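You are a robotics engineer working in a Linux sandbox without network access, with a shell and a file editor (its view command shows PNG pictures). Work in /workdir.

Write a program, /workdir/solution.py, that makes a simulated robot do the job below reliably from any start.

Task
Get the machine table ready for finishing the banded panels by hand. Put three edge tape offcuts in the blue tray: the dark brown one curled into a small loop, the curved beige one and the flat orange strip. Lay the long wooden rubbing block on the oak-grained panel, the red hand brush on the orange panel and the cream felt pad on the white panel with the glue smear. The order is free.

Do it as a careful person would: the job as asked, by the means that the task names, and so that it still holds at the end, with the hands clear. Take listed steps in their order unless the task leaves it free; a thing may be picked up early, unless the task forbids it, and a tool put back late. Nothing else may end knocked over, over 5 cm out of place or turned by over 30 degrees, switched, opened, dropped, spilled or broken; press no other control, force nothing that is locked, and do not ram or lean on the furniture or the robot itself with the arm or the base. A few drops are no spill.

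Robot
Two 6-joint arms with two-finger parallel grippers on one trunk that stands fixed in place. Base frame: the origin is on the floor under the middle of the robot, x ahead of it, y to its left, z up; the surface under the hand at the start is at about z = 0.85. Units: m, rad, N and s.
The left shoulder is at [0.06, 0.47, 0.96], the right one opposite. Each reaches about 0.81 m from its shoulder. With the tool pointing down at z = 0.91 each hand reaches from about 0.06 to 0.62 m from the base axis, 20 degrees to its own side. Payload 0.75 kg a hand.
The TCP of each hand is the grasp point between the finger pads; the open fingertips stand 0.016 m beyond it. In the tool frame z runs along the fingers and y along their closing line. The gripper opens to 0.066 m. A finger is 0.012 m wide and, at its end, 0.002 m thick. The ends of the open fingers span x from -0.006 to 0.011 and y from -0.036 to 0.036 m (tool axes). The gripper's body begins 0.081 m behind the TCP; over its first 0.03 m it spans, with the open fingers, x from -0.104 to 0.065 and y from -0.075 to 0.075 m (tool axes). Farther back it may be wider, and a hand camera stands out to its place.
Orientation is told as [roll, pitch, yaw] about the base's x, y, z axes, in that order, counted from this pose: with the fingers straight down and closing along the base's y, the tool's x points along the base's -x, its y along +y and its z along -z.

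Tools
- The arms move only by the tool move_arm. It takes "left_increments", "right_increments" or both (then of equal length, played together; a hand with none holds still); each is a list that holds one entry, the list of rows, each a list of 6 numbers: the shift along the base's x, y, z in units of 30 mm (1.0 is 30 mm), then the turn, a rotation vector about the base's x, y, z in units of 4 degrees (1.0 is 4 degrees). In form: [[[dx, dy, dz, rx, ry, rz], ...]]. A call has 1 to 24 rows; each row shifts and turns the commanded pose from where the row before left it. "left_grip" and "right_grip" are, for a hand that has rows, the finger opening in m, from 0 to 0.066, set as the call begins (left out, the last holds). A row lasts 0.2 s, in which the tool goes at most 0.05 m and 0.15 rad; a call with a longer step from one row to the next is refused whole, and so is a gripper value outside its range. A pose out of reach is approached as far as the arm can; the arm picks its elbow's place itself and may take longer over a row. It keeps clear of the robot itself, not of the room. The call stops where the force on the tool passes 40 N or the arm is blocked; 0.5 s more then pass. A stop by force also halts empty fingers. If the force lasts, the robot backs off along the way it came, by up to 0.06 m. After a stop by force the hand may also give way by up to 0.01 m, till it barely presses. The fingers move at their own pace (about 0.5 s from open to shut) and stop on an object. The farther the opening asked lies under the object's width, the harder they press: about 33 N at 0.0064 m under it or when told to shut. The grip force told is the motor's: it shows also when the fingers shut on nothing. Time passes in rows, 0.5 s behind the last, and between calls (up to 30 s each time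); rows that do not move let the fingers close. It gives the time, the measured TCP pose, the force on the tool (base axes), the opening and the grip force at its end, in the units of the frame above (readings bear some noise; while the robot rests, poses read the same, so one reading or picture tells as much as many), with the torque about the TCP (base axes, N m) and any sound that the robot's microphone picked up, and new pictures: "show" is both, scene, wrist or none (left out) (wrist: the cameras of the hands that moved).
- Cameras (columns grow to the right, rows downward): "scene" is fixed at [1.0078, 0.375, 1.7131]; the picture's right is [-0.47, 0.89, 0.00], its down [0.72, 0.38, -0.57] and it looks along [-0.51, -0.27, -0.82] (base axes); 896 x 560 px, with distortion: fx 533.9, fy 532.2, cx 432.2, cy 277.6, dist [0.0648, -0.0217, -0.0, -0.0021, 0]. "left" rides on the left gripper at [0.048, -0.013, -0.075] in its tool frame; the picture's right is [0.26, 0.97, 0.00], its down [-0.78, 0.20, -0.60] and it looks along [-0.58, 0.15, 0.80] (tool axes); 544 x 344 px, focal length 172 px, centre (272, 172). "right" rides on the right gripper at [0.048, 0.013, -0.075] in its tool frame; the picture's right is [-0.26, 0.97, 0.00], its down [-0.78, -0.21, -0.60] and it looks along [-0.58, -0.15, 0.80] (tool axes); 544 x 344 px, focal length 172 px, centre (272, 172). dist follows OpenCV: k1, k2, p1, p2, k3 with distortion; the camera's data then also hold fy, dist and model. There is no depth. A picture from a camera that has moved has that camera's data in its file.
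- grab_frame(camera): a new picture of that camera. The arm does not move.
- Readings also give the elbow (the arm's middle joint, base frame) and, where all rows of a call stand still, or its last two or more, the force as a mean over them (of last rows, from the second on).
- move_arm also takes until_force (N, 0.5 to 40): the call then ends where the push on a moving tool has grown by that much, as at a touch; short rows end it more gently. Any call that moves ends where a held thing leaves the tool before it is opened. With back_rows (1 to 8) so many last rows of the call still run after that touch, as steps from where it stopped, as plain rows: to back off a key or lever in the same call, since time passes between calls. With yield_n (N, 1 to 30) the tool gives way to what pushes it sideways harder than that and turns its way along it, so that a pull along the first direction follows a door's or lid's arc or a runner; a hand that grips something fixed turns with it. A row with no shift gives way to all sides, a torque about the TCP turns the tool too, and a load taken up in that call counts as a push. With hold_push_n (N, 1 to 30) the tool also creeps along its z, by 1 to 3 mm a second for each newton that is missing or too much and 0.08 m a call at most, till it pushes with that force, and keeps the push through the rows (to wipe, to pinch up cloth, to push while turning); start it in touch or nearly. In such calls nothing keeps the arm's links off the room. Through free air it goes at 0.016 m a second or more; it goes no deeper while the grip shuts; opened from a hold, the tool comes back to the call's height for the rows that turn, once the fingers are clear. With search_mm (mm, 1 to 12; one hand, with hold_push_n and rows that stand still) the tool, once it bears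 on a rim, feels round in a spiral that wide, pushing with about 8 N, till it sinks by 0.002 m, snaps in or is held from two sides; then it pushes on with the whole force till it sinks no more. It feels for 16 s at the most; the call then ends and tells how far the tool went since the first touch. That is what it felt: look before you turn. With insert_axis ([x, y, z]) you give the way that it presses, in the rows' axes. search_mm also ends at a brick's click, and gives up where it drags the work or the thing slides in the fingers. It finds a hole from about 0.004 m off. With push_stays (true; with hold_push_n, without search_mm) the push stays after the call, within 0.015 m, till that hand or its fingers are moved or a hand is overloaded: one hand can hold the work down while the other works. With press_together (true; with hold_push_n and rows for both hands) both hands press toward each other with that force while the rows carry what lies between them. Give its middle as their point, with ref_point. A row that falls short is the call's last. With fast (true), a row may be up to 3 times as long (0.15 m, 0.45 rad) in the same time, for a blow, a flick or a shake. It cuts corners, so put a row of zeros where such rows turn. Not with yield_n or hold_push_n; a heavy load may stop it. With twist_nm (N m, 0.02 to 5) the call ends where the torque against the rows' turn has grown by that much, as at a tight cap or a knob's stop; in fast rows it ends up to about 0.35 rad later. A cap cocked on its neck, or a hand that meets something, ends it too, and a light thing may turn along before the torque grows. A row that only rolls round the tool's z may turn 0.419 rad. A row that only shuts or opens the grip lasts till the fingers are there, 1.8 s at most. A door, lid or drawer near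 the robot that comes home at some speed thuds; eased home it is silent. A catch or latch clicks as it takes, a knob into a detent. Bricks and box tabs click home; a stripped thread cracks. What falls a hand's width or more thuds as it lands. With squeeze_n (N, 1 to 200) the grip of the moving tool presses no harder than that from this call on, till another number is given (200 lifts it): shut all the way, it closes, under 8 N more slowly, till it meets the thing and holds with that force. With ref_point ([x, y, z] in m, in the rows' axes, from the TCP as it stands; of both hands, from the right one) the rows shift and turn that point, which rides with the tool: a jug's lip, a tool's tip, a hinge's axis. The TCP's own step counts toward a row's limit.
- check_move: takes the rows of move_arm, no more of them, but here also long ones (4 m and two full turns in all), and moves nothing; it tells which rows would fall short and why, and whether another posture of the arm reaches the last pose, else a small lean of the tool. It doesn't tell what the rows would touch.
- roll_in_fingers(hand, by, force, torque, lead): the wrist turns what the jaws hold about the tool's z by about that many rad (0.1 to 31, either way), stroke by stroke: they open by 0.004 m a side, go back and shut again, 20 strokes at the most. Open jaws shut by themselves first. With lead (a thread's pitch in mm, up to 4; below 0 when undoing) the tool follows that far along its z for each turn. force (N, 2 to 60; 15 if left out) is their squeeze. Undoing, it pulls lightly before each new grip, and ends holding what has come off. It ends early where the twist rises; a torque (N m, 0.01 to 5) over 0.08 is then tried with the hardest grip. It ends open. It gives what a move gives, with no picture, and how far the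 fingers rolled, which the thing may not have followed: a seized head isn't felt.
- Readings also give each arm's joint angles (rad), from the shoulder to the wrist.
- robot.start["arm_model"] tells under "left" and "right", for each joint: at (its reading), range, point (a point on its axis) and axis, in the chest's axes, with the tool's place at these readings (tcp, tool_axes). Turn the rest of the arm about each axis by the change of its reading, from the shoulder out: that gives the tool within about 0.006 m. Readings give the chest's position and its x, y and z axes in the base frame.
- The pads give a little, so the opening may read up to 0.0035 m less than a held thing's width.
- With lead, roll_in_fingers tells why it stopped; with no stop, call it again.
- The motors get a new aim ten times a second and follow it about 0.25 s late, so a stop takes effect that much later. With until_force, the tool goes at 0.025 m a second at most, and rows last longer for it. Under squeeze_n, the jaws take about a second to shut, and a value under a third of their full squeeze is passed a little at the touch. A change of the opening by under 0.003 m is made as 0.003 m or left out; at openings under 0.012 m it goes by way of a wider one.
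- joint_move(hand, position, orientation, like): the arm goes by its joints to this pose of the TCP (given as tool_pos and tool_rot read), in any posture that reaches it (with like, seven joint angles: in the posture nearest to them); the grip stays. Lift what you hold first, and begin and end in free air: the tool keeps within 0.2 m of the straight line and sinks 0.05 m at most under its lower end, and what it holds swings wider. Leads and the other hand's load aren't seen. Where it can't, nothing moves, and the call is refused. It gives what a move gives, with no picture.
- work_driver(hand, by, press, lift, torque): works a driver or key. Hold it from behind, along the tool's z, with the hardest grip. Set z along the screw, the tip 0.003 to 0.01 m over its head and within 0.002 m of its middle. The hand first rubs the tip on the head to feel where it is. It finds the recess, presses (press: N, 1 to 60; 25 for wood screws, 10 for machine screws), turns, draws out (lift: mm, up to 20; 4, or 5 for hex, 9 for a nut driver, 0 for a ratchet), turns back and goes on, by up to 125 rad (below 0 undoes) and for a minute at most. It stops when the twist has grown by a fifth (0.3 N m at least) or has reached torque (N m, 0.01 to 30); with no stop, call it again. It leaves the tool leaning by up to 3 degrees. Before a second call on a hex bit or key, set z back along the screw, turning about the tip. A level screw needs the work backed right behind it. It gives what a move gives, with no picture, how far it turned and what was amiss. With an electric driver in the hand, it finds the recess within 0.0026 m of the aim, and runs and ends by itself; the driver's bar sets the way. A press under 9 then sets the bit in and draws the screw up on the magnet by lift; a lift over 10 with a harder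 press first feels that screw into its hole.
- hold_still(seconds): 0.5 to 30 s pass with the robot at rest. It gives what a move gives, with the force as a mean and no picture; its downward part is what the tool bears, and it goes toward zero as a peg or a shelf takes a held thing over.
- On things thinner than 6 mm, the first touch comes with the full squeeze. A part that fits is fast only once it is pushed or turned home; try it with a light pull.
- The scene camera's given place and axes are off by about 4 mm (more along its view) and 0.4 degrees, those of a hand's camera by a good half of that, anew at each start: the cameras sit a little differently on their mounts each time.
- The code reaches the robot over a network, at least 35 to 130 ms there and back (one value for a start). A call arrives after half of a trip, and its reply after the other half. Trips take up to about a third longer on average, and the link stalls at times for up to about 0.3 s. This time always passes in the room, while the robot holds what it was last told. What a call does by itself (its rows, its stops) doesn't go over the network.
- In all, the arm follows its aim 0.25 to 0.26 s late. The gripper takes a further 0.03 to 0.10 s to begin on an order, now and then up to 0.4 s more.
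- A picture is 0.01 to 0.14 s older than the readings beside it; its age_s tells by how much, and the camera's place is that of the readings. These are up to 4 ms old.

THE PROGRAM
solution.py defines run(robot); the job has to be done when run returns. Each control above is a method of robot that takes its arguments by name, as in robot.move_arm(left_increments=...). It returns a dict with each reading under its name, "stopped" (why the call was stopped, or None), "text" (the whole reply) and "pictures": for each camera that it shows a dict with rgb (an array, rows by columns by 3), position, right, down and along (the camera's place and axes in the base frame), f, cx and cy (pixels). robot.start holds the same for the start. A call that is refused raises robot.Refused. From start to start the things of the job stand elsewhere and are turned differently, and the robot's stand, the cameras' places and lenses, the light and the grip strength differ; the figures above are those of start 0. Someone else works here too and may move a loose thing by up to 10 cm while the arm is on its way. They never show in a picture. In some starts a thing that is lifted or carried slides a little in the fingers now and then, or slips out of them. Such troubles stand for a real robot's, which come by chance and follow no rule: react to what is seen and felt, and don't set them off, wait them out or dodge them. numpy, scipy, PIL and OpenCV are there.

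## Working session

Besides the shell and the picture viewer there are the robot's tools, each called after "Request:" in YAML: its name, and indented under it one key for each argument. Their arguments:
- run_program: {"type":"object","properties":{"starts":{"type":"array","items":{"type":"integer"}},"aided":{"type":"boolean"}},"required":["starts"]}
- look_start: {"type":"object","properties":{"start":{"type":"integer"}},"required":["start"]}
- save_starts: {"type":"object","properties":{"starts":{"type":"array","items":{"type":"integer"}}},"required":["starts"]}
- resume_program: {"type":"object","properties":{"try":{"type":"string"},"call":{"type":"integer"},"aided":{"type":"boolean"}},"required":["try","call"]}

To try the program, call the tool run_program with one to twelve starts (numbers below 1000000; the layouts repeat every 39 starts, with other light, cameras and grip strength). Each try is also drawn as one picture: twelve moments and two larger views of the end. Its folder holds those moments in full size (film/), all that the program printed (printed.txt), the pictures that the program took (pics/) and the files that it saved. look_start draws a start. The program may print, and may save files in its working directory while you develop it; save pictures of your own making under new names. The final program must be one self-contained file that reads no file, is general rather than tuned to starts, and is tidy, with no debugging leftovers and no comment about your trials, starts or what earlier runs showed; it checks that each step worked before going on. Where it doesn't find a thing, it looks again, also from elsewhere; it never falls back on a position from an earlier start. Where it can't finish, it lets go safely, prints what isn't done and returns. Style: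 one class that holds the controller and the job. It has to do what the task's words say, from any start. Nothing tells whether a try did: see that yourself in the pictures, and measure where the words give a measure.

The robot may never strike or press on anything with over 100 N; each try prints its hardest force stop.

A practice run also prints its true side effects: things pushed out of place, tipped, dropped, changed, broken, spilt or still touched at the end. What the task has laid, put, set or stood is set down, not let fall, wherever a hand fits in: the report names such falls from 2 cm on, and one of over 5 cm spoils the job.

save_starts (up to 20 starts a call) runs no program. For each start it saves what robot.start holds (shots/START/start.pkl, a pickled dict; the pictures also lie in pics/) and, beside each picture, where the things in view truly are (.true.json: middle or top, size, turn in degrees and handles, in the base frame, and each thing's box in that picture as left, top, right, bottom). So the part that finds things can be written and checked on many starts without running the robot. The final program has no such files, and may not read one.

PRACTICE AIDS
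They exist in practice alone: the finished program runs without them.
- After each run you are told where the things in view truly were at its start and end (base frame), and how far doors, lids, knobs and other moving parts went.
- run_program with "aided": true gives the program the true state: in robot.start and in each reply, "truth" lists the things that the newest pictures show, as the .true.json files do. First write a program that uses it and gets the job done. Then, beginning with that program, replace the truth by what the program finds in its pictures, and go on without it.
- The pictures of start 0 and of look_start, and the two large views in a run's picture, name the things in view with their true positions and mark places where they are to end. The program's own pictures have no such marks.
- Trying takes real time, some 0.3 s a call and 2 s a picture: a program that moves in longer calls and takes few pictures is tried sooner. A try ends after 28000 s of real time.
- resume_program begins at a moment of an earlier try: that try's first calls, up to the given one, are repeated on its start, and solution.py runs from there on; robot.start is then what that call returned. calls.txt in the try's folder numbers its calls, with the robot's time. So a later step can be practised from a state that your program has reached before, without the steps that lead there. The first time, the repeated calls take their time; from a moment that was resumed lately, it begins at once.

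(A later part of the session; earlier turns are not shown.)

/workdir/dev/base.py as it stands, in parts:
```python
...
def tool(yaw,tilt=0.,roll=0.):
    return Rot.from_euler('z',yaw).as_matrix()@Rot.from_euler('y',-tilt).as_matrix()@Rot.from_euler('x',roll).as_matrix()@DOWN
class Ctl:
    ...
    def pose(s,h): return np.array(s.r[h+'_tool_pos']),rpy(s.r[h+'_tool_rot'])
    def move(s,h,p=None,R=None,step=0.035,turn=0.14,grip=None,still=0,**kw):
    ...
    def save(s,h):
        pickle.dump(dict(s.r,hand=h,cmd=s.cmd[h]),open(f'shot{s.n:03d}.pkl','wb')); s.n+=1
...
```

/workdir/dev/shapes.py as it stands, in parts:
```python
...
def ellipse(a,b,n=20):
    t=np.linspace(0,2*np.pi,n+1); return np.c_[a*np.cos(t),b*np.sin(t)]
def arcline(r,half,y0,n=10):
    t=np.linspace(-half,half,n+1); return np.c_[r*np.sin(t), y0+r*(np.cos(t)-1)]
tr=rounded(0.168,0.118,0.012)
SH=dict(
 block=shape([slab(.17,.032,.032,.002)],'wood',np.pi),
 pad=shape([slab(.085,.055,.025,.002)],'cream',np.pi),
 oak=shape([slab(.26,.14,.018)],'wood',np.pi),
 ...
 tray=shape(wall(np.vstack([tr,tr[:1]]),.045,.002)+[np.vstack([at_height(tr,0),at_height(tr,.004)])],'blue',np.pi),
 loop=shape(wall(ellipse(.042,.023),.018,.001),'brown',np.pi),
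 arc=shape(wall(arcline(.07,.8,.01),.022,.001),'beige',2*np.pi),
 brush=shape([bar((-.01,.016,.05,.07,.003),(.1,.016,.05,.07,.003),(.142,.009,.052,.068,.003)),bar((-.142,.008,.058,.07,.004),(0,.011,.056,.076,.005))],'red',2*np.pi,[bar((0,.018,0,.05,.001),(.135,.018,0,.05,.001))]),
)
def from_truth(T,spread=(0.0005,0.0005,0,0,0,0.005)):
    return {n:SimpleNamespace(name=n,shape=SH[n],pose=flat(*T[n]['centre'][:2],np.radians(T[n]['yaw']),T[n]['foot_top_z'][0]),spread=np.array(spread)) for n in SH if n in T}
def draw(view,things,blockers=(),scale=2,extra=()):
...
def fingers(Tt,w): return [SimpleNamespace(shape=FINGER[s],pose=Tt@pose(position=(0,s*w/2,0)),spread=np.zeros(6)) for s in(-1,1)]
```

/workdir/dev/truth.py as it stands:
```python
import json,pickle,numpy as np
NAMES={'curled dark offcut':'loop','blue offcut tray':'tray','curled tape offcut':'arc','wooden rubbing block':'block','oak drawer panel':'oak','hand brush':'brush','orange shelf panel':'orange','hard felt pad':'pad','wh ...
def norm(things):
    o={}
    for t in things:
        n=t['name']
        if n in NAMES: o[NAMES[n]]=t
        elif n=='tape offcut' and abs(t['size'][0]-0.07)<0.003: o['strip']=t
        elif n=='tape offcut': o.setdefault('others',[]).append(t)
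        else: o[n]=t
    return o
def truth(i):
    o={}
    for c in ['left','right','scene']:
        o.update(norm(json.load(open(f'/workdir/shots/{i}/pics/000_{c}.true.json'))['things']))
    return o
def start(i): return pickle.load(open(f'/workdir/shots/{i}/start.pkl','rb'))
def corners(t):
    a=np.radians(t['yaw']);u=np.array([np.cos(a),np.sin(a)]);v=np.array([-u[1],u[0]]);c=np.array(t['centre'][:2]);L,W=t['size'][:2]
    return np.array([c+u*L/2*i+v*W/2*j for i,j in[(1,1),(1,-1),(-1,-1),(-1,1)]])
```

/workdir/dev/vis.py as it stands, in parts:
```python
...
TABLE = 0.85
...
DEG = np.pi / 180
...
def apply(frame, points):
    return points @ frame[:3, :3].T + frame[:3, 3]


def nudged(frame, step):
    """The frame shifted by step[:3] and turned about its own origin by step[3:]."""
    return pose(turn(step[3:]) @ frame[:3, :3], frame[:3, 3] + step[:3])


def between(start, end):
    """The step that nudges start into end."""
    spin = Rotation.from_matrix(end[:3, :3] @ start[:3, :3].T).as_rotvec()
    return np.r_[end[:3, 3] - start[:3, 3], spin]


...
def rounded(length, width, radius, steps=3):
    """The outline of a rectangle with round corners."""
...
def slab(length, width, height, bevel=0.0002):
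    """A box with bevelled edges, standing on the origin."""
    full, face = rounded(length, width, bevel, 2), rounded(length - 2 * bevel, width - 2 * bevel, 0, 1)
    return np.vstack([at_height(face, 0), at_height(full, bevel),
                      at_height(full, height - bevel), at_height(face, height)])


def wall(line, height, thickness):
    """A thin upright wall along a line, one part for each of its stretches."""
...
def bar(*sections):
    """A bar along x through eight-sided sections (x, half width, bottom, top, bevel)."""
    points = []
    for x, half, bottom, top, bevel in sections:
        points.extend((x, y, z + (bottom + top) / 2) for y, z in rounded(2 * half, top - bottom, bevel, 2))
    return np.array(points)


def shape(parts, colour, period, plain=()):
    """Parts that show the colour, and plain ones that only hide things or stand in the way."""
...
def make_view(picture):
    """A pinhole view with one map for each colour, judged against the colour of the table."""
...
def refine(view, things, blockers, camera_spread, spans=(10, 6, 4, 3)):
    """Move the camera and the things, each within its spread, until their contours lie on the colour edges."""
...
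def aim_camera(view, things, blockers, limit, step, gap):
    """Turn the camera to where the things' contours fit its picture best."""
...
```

View /workdir/view/w.png

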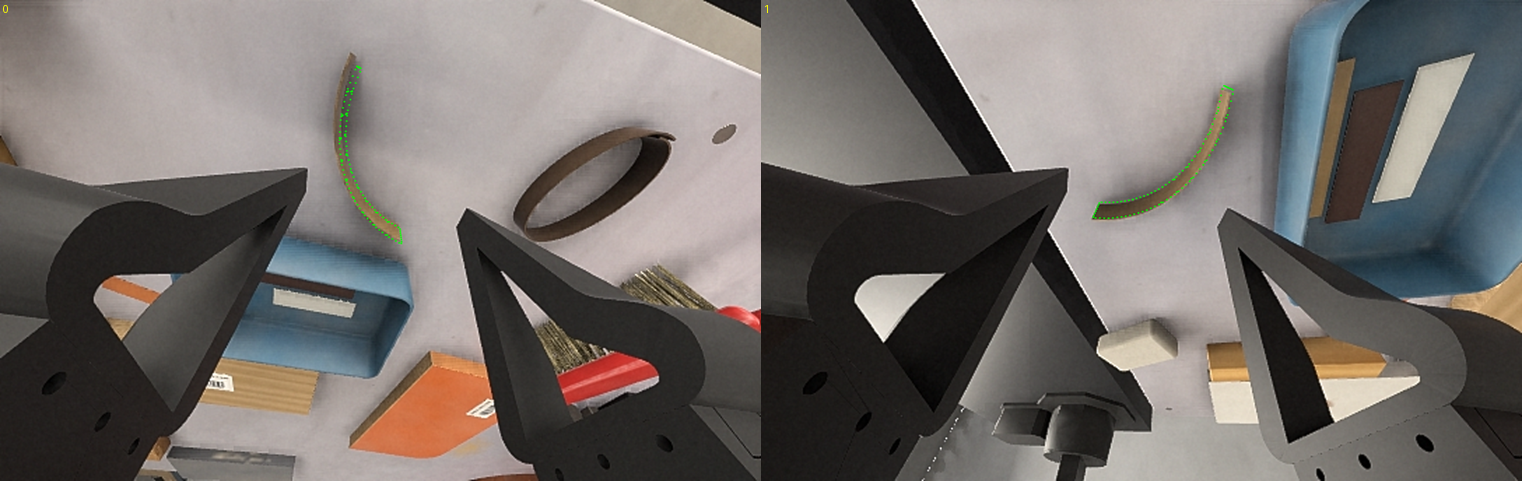

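```bash
cd /workdir; python3 - <<'E'
s=open('dev/shapes.py').read()
s=s.replace("slab(.17,.032,.032,.002)","slab(.17,.0315,.032,.001)").replace("slab(.085,.055,.025,.002)","slab(.0845,.0545,.025,.003)").replace("tr=rounded(0.168,0.118,0.012)","tr=rounded(0.167,0.117,0.009)")
s=s.replace("ellipse(.042,.023)","ellipse(.0445,.0247)").replace("wall(arcline(.07,.8,.01),.022,.001)","wall(arcline(.075,.833,0)@np.array([[np.cos(.215),np.sin(.215)],[-np.sin(.215),np.cos(.215)]])+[-.0047,.017],.022,.001)")
s=s.replace("[bar((-.01,.016,.05,.07,.003),(.1,.016,.05,.07,.003),(.142,.009,.052,.068,.003)),bar((-.142,.008,.058,.07,.004),(0,.011,.056,.076,.005))],'red',2*np.pi,[bar((0,.018,0,.05,.001),(.135,.018,0,.05,.001))]","[bar((-.0195,.0167,.045,.0595,.003),(.107,.0167,.045,.0595,.003),(.1405,.013,.046,.059,.003)),bar((-.138,.0087,.0574,.075,.004),(0,.0107,.047,.068,.005))],'red',2*np.pi,[bar((-.012,.016,0,.045,.001),(.135,.016,0,.045,.001))]")
open('dev/shapes.py','w').write(s)
E
cat > dev/exp.py <<'E'
from base import *
from shapes import *
from truth import norm
np.set_printoptions(precision=4,suppress=True,linewidth=200)
def mask_fingers(v,fs):
    mask=np.zeros(v.clear.shape,np.uint8)
    for f in fs:
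        for part in f.shape.solids:
            loc=apply(np.linalg.inv(v.pose)@f.pose,part); loc[:,2]=np.maximum(loc[:,2],.004); uv=loc[:,:2]/loc[:,2:]*v.focal+v.centre
            cv2.fillConvexPoly(mask,cv2.convexHull(uv.astype(np.int32)),1)
    v.clear*=1-cv2.dilate(mask,np.ones((5,5)))
class Exp(Ctl):
    def __init__(s,robot):
        super().__init__(robot); s.mount={}; s.off={h:np.zeros(6) for h in('left','right')}; s.k=0
        s.T=norm(robot.start['truth']); s.th=from_truth(s.T,(.001,.001,0,0,0,.01))
        for h in('left','right'):
            if h not in s.r['pictures']: s.r=robot.grab_frame(camera=h)|{k:v for k,v in s.r.items() if k not in('pictures','truth')}
            v=make_view(s.r['pictures'][h]); Tt=s.read(h); fs=fingers(Tt,s.r[h+'_width'])
            refine(v,fs,[],np.array([.002]*3+[.001]*3),spans=(8,5,3,3)); s.mount[h]=np.linalg.inv(Tt)@v.pose
    def read(s,h): p,R=s.pose(h); return pose(R,p)
    def true(s,h): return nudged(s.read(h),s.off[h])
    def see(s,h,skip=(),tag=''):
        pic=s.r['pictures'].get(h)
        if pic is None: s.move(h,show='wrist'); pic=s.r['pictures'][h]
        if 'truth' in s.r: s.T.update(norm(s.r['truth'])); s.th=from_truth(s.T,(.001,.001,0,0,0,.01))
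        v=make_view(pic); Tt=s.true(h); v.pose=Tt@s.mount[h]; mask_fingers(v,fingers(Tt,s.r[h+'_width']))
        use=[t for n,t in s.th.items() if n not in skip]; bl=list(s.th.values())
        aim_camera(v,use,bl,6*DEG,1.5*DEG,5)
        sd=refine(v,use,bl,np.array([.008]*3+[.03]*3))
        Tt=v.pose@np.linalg.inv(s.mount[h]); s.off[h]=between(s.read(h),Tt)
        tips=apply(Tt,np.array([[.0033,-s.r[h+'_width']/2,.016],[.0033,s.r[h+'_width']/2,.016]]))
        print(tag,'off',(s.off[h][:3]*1000).round(1),(s.off[h][3:]/DEG).round(1),'tipz',((tips[:,2]-TABLE)*1000).round(1),'tips in strip',(apply(np.linalg.inv(s.th['strip'].pose),tips)[:,:2]*1000).round(1).ravel(),'F',s.r[h+'_contact_force'],'cmd-read',((s.cmd[h][0]-s.pose(h)[0])*1000).round(1),'w',s.r[h+'_width'],s.r[h+'_finger_force'])
        draw(v,s.th.values(),bl,1).save(f'fit{s.k:02d}.png'); s.k+=1
        return Tt
    def toward(s,h,p,R,**kw):
        e=between(s.true(h),pose(R,p)); c=nudged(pose(s.cmd[h][1],s.cmd[h][0]),e); return s.move(h,c[:3,3],c[:3,:3],**kw)
E
cat > solution.py <<'E'
import sys; sys.path.insert(0,'/workdir/dev')
from exp import *
def run(robot):
    c=Exp(robot); h='right'
    for push,sq,shut in ((0.002,5,0.0),(0.005,10,0.0),(0.005,200,0.018)):
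        t=c.T['strip']; p=np.array(t['centre']); yaw=(t['yaw']*DEG+np.pi/2)%np.pi-np.pi/2; R=tool(yaw)
        P=lambda z: np.array([p[0],p[1],TABLE+.016+z])-R[:,0]*.0033
        c.toward(h,P(.07),R,grip=.04,show='wrist'); c.see(h,tag='high')
        c.toward(h,P(.03),R,show='wrist'); c.see(h,tag='mid')
        c.toward(h,P(.012),R,show='wrist'); c.see(h,tag='low')
        c.toward(h,P(-push),R,step=.004,show='wrist'); c.see(h,tag='down')
        c.move(h,grip=shut,squeeze_n=sq,still=6,show='wrist'); c.see(h,skip=['strip'],tag='shut'); print(c.r['text'][-400:],c.T['strip'])
        c.move(h,c.cmd[h][0]+[0,0,.025],step=.006,show='both'); c.see(h,skip=['strip'],tag='lift'); print(c.T['strip'])
        c.move(h,c.cmd[h][0]-[0,0,.02],step=.006); c.move(h,grip=.04,still=2); c.move(h,c.cmd[h][0]+[0,0,.05],show='wrist'); c.see(h,tag='after'); print(c.T['strip'])
E
```

```text
(no output)
```

Request:
run_program:
  starts: [0]
  aided: true

```text
start 0: the program ran to its end; ended at 52 s after 27 calls; force stops 0; side effects: none; picture: runs/005_start0/film.png
truly, at the start (base frame, m): curled dark offcut middle [0.299, 0.152, 0.859], turned -147.0 degrees; blue offcut tray middle [0.42, -0.04, 0.872], turned 90.0 degrees; curled tape offcut middle [0.258, 0.021, 0.861], turned 83.0 degrees; wooden rubbing block middle [0.308, -0.231, 0.866], turned -2.0 degrees; oak drawer panel middle [0.59, -0.14, 0.859], turned 90.0 degrees; hand brush middle [0.391, 0.303, 0.889], turned -88.0 degrees; orange shelf panel middle [0.631, 0.205, 0.859], turned -155.0 degrees; hard felt pad middle [0.318, -0.152, 0.862], turned -91.0 degrees; white door panel middle [0.43, -0.39, 0.859], turned 0.0 degrees; tape offcut middle [0.464, -0.191, 0.85], turned -40.0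 degrees; tape offcut middle [0.381, -0.027, 0.854], turned 90.0 degrees; tape offcut middle [0.406, -0.039, 0.854], turned 90.0 degrees; tape offcut middle [0.433, -0.031, 0.854], turned 90.0 degrees; shelf label middle [0.542, 0.207, 0.868], turned -155.0 degrees; part label middle [0.59, -0.14, 0.868], turned 90.0 degrees; tool drawer middle [0.362, -0.197, 0.677], slid to 0.0 (shut 0.0, open 0.34)
truly, at the end (base frame, m): curled dark offcut middle [0.299, 0.152, 0.859], turned -147.0 degrees; blue offcut tray middle [0.42, -0.04, 0.872], turned 90.0 degrees; curled tape offcut middle [0.258, 0.021, 0.861], turned 83.0 degrees; wooden rubbing block middle [0.308, -0.231, 0.866], turned -2.0 degrees; oak drawer panel middle [0.59, -0.14, 0.859], turned 90.0 degrees; hand brush middle [0.391, 0.303, 0.889], turned -88.0 degrees; orange shelf panel middle [0.631, 0.205, 0.859], turned -155.0 degrees; hard felt pad middle [0.318, -0.152, 0.862], turned -91.0 degrees; white door panel middle [0.43, -0.39, 0.859], turned 0.0 degrees; tape offcut middle [0.46, -0.195, 0.85], turned -43.0 degrees; part label middle [0.59, -0.14, 0.868], turned 90.0 degrees; tape offcut middle [0.406, -0.039, 0.854], turned 90.0 degrees; tape offcut middle [0.433, -0.031, 0.854], turned 90.0 degrees; tape offcut middle [0.381, -0.027, 0.854], turned 90.0 degrees; tool drawer middle [0.362, -0.197, 0.677], slid to 0.0 (shut 0.0, open 0.34); steel measuring cup middle [0.73, -0.42, 0.89], turned 0.0 degrees
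truly, parts that move: tool drawer slides from 0 (shut) to 340 (open) mm: 0 at the start, 0 to 0 on the way, 0 at the end
  0.1] [ 1.7 -1.8 -1.5] tipz [6.6 6.6] tips in strip [ 1.5 -1.6  1.5 -1.6] F [1.0, 0.8, -1.3] cmd-read [0. 0. 0.] w 0.0 22.6
{'name': 'tape offcut', 'centre': [0.465, -0.19, 0.85], 'size': [0.07, 0.022, 0.001], 'yaw': -40.0, 'tilt': 0, 'foot_top_z': [0.85, 0.851]}
after off [-2.   3.5 -1.1] [ 2.9 -0.6 -1.3] tipz [21.1 18.9] tips in strip [  0.4 -16.1  -1.5  23.8] F [-0.6, 1.1, -8.8] cmd-read [ 1.6  0.9 15.6] w 0.04 0.0
{'name': 'tape offcut', 'centre': [0.46, -0.196, 0.85], 'size': [0.07, 0.022, 0.001], 'yaw': -43.0, 'tilt': 0, 'foot_top_z': [0.85, 0.851]}
high off [-2.3  3.6 -0.3] [ 2.9 -0.7 -1. ] tipz [72.1 72.2] tips in strip [ -0.5 -17.2  -0.9  22.8] F [0.1, -0.4, -7.0] cmd-read [-0.3 -1.4 14.3] w 0.04 0.1
mid off [-1.8  3.5  0.5] [ 2.9 -0.6 -1.2] tipz [45. 46.] tips in strip [  0.1 -18.8   0.2  21.1] F [10.8, 7.3, 2.8] cmd-read [-0.9 -1.9 -0.5] w 0.04 0.1
low off [-1.7  3.2 -0.1] [ 2.8 -0.6 -1.3] tipz [21.3 21.9] tips in strip [ -0.1 -20.2   0.4  19.7] F [2.7, 1.2, 5.6] cmd-read [ -1.1  -1.5 -10.7] w 0.04 0.1
down off [-2.   3.7 -0.1] [ 3.  -0.7 -1.3] tipz [-0.9 -0.3] tips in strip [  0.1 -19.8   0.3  20.5] F [-4.4, -2.5, 11.4] cmd-read [ -1.9  -1.  -15.1] w 0.0403 0.6
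shut off [-1.2  3.5 -0.4] [ 2.7 -0.5 -1.6] tipz [-1.2 -0.9] tips in strip [  1.6 -11.2   1.6  10.5] F [-3.7, -1.4, 11.5] cmd-read [ -2.3  -1.7 -14.9] w 0.0217 16.4
an force: [-3.96, -2.47, 12.14]
right_moment: [-0.37, 0.3, -0.04]
right_width: 0.0217
right_finger_force: 16.4
right_joint angles: [0.599, 0.576, 0.0, 1.388, -0.033, 1.201, 1.333]
right_elbow: [0.2361, -0.35, 1.1789]
right joints allow a turn about the tool's z of: [1.571, -4.363]
chest position: [-0.0003, -0.0001, 0.96]
chest axes: [[1.0, 0.0, 0.0002], [0.0, 1.0, -0.0001], [-0.0002, 0.0001, 1.0]] {'name': 'tape offcut', 'centre': [0.461, -0.194, 0.851], 'size': [0.07, 0.022, 0.001], 'yaw': -43.0, 'tilt': 2, 'foot_top_z': [0.85, 0.852]}
lift off [-1.3  3.1 -0.5] [ 2.7 -0.6 -1.5] tipz [4.3 3.8] tips in strip [  1.9 -11.1   1.9  10.6] F [-8.1, -5.7, -4.5] cmd-read [1.8 0.7 4.9] w 0.0217 16.0
{'name': 'tape offcut', 'centre': [0.456, -0.197, 0.855], 'size': [0.07, 0.022, 0.001], 'yaw': -43.0, 'tilt': 0, 'foot_top_z': [0.854, 0.857]}
after off [-2.1  3.3 -0.8] [ 2.9 -0.6 -1.3] tipz [24.6 23.2] tips in strip [ -0.8 -24.3  -1.1  15.4] F [-0.2, -0.2, -7.4] cmd-read [ 1.1  0.  14.7] w 0.0397 0.0
{'name': 'tape offcut', 'centre': [0.46, -0.195, 0.85], 'size': [0.07, 0.022, 0.001], 'yaw': -43.0, 'tilt': 0, 'foot_top_z': [0.85, 0.851]}
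```

```bash
cd /workdir; ls; ls dev runs; cat solution.py; cat runs/005_start0/printed.txt
```

```text
dev
pics
runs
shots
solution.py
start0
view
dev:
__pycache__
base.py
clus.py
colstat.py
exp.py
fitshape.py
shapes.py
sheet.py
t1.py
t2.py
t3.py
t4.py
t5.py
t6.py
t7.py
truth.py
vis.py

runs:
003_start0
004_start4
005_start0
import sys; sys.path.insert(0,'/workdir/dev')
from exp import *
def run(robot):
    c=Exp(robot); h='right'
    for push,sq,shut in ((0.002,5,0.0),(0.005,10,0.0),(0.005,200,0.018)):
        t=c.T['strip']; p=np.array(t['centre']); yaw=(t['yaw']*DEG+np.pi/2)%np.pi-np.pi/2; R=tool(yaw)
        P=lambda z: np.array([p[0],p[1],TABLE+.016+z])-R[:,0]*.0033
        c.toward(h,P(.07),R,grip=.04,show='wrist'); c.see(h,tag='high')
        c.toward(h,P(.03),R,show='wrist'); c.see(h,tag='mid')
        c.toward(h,P(.012),R,show='wrist'); c.see(h,tag='low')
        c.toward(h,P(-push),R,step=.004,show='wrist'); c.see(h,tag='down')
        c.move(h,grip=shut,squeeze_n=sq,still=6,show='wrist'); c.see(h,skip=['strip'],tag='shut'); print(c.r['text'][-400:],c.T['strip'])
        c.move(h,c.cmd[h][0]+[0,0,.025],step=.006,show='both'); c.see(h,skip=['strip'],tag='lift'); print(c.T['strip'])
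        c.move(h,c.cmd[h][0]-[0,0,.02],step=.006); c.move(h,grip=.04,still=2); c.move(h,c.cmd[h][0]+[0,0,.05],show='wrist'); c.see(h,tag='after'); print(c.T['strip'])
high off [-1.8  3.4  0.1] [ 2.9 -0.6 -0.9] tipz [69.2 70.7] tips in strip [ -5.5 -21.2  -5.3  18.8] F [-13.1, -8.1, -0.8] cmd-read [3.  1.7 0.3] w 0.04 0.0
mid off [-1.9  3.5  0.2] [ 3.1 -0.6 -1.1] tipz [35.1 35.8] tips in strip [  1.5 -17.8   1.8  22.2] F [2.8, 1.8, 5.2] cmd-read [ 0.5  1.6 -5. ] w 0.04 0.1
low off [-1.5  3.7  0.4] [ 2.9 -0.6 -1.3] tipz [11.7 11.6] tips in strip [  0.6 -19.7   0.7  20.3] F [3.5, 1.0, 5.6] cmd-read [-0.1  2.4 -4.6] w 0.04 0.0
down off [-1.6  3.5 -0.2] [ 3.  -0.7 -1.3] tipz [-1. -1.] tips in strip [ -0.7 -20.3  -0.7  20. ] F [5.9, 2.4, 12.2] cmd-read [ 0.2  2.  -6.1] w 0.0403 0.9
shut off [-1.8  3.4 -0.1] [ 3.  -0.8 -1.3] tipz [-1.2 -1.3] tips in strip [ -0.3 -18.4  -0.3  15.7] F [-2.7, -2.5, 9.9] cmd-read [ 0.7  2.8 -5.8] w 0.0341 4.1
]
right_mean force: [2.06, 0.12, 11.13]
right_moment: [-0.09, 0.01, -0.03]
right_width: 0.0341
right_finger_force: 4.1
right_joint angles: [0.606, 0.6, 0.0, 1.342, -0.04, 1.239, 1.292]
right_elbow: [0.2401, -0.3449, 1.1741]
right joints allow a turn about the tool's z of: [1.745, -4.363]
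chest position: [-0.0004, -0.0002, 0.96]
chest axes: [[1.0, 0.0, 0.0003], [0.0, 1.0, 0.0], [-0.0003, 0.0, 1.0]] {'name': 'tape offcut', 'centre': [0.464, -0.191, 0.85], 'size': [0.07, 0.022, 0.001], 'yaw': -40.0, 'tilt': 0, 'foot_top_z': [0.85, 0.851]}
lift off [-1.7  3.3  0. ] [ 1.8 -1.7 -1.2] tipz [5.9 5.3] tips in strip [ -2.7 -13.7  -2.7   3.3] F [2.0, 2.0, -3.7] cmd-read [ 4.9  3.5 12.5] w 0.017 0.1
{'name': 'tape offcut', 'centre': [0.464, -0.191, 0.85], 'size': [0.07, 0.022, 0.001], 'yaw': -40.0, 'tilt': 0, 'foot_top_z': [0.85, 0.851]}
after off [-2.1  3.5 -1.1] [ 2.9 -0.6 -1.1] tipz [28.3 26.4] tips in strip [ -3.3 -29.5  -3.4  10.4] F [-1.0, -0.4, -8.0] cmd-read [ 4.5  3.9 19.7] w 0.04 0.2
{'name': 'tape offcut', 'centre': [0.467, -0.188, 0.85], 'size': [0.07, 0.022, 0.001], 'yaw': -40.0, 'tilt': 0, 'foot_top_z': [0.85, 0.851]}
high off [-2.1  3.3 -0.2] [ 3.  -0.7 -0.8] tipz [70.2 70.3] tips in strip [ -0.6 -17.4  -1.2  22.6] F [-1.6, 0.1, -7.6] cmd-read [ 3.7  1.2 20.4] w 0.04 0.0
mid off [-1.7  3.5  0.5] [ 2.8 -0.6 -1.1] tipz [46.1 47. ] tips in strip [  0.1 -17.6   0.3  22.4] F [9.7, 7.5, 2.7] cmd-read [ 2.8 -0.1  4.4] w 0.04 0.1
low off [-1.7  3.2 -0.1] [ 2.8 -0.7 -1.2] tipz [20.7 21.4] tips in strip [ -0.1 -19.4   0.1  20.6] F [1.9, 2.6, 4.4] cmd-read [ 2.7 -0.4 -5.2] w 0.04 0.0
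down off [-1.5  3.4 -0.4] [ 2.9 -0.6 -1.4] tipz [-1.  -0.7] tips in strip [  1.1 -19.8   1.4  20.2] F [-3.3, -1.3, 11.3] cmd-read [ 1.8  0.7 -9.6] w 0.04 0.3
shut off [-1.2  3.3 -0.6] [ 2.7 -0.6 -1.5] tipz [-1.4 -1.2] tips in strip [  2.6 -11.    2.8  10.7] F [-2.1, -2.0, 11.5] cmd-read [ 0.5  1.6 -9.4] w 0.0217 9.9
mean force: [-6.21, -4.39, 12.94]
right_moment: [-0.17, 0.45, -0.07]
right_width: 0.0217
right_finger_force: 9.9
right_joint angles: [0.6, 0.613, 0.0, 1.321, -0.037, 1.234, 1.293]
right_elbow: [0.2419, -0.345, 1.171]
right joints allow a turn about the tool's z of: [1.745, -4.363]
chest position: [-0.0003, -0.0002, 0.96]
chest axes: [[1.0, 0.0, 0.0002], [0.0, 1.0, -0.0001], [-0.0002, 0.0001, 1.0]] {'name': 'tape offcut', 'centre': [0.468, -0.188, 0.851], 'size': [0.07, 0.022, 0.001], 'yaw': -40.0, 'tilt': 1, 'foot_top_z': [0.85, 0.851]}
STOP stopped in row 5 (right hand): the held thing left the tool; the commanded pose is now the measured one
lift off [-1.8  3.4  0.1] [ 1.7 -1.8 -1.5] tipz [6.6 6.6] tips in strip [ 1.5 -1.6  1.5 -1.6] F [1.0, 0.8, -1.3] cmd-read [0. 0. 0.] w 0.0 22.6
{'name': 'tape offcut', 'centre': [0.465, -0.19, 0.85], 'size': [0.07, 0.022, 0.001], 'yaw': -40.0, 'tilt': 0, 'foot_top_z': [0.85, 0.851]}
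after off [-2.   3.5 -1.1] [ 2.9 -0.6 -1.3] tipz [21.1 18.9] tips in strip [  0.4 -16.1  -1.5  23.8] F [-0.6, 1.1, -8.8] cmd-read [ 1.6  0.9 15.6] w 0.04 0.0
{'name': 'tape offcut', 'centre': [0.46, -0.196, 0.85], 'size': [0.07, 0.022, 0.001], 'yaw': -43.0, 'tilt': 0, 'foot_top_z': [0.85, 0.851]}
high off [-2.3  3.6 -0.3] [ 2.9 -0.7 -1. ] tipz [72.1 72.2] tips in strip [ -0.5 -17.2  -0.9  22.8] F [0.1, -0.4, -7.0] cmd-read [-0.3 -1.4 14.3] w 0.04 0.1
mid off [-1.8  3.5  0.5] [ 2.9 -0.6 -1.2] tipz [45. 46.] tips in strip [  0.1 -18.8   0.2  21.1] F [10.8, 7.3, 2.8] cmd-read [-0.9 -1.9 -0.5] w 0.04 0.1
low off [-1.7  3.2 -0.1] [ 2.8 -0.6 -1.3] tipz [21.3 21.9] tips in strip [ -0.1 -20.2   0.4  19.7] F [2.7, 1.2, 5.6] cmd-read [ -1.1  -1.5 -10.7] w 0.04 0.1
down off [-2.   3.7 -0.1] [ 3.  -0.7 -1.3] tipz [-0.9 -0.3] tips in strip [  0.1 -19.8   0.3  20.5] F [-4.4, -2.5, 11.4] cmd-read [ -1.9  -1.  -15.1] w 0.0403 0.6
shut off [-1.2  3.5 -0.4] [ 2.7 -0.5 -1.6] tipz [-1.2 -0.9] tips in strip [  1.6 -11.2   1.6  10.5] F [-3.7, -1.4, 11.5] cmd-read [ -2.3  -1.7 -14.9] w 0.0217 16.4
an force: [-3.96, -2.47, 12.14]
right_moment: [-0.37, 0.3, -0.04]
right_width: 0.0217
right_finger_force: 16.4
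right_joint angles: [0.599, 0.576, 0.0, 1.388, -0.033, 1.201, 1.333]
right_elbow: [0.2361, -0.35, 1.1789]
right joints allow a turn about the tool's z of: [1.571, -4.363]
chest position: [-0.0003, -0.0001, 0.96]
chest axes: [[1.0, 0.0, 0.0002], [0.0, 1.0, -0.0001], [-0.0002, 0.0001, 1.0]] {'name': 'tape offcut', 'centre': [0.461, -0.194, 0.851], 'size': [0.07, 0.022, 0.001], 'yaw': -43.0, 'tilt': 2, 'foot_top_z': [0.85, 0.852]}
lift off [-1.3  3.1 -0.5] [ 2.7 -0.6 -1.5] tipz [4.3 3.8] tips in strip [  1.9 -11.1   1.9  10.6] F [-8.1, -5.7, -4.5] cmd-read [1.8 0.7 4.9] w 0.0217 16.0
{'name': 'tape offcut', 'centre': [0.456, -0.197, 0.855], 'size': [0.07, 0.022, 0.001], 'yaw': -43.0, 'tilt': 0, 'foot_top_z': [0.854, 0.857]}
after off [-2.1  3.3 -0.8] [ 2.9 -0.6 -1.3] tipz [24.6 23.2] tips in strip [ -0.8 -24.3  -1.1  15.4] F [-0.2, -0.2, -7.4] cmd-read [ 1.1  0.  14.7] w 0.0397 0.0
{'name': 'tape offcut', 'centre': [0.46, -0.195, 0.85], 'size': [0.07, 0.022, 0.001], 'yaw': -43.0, 'tilt': 0, 'foot_top_z': [0.85, 0.851]}
```

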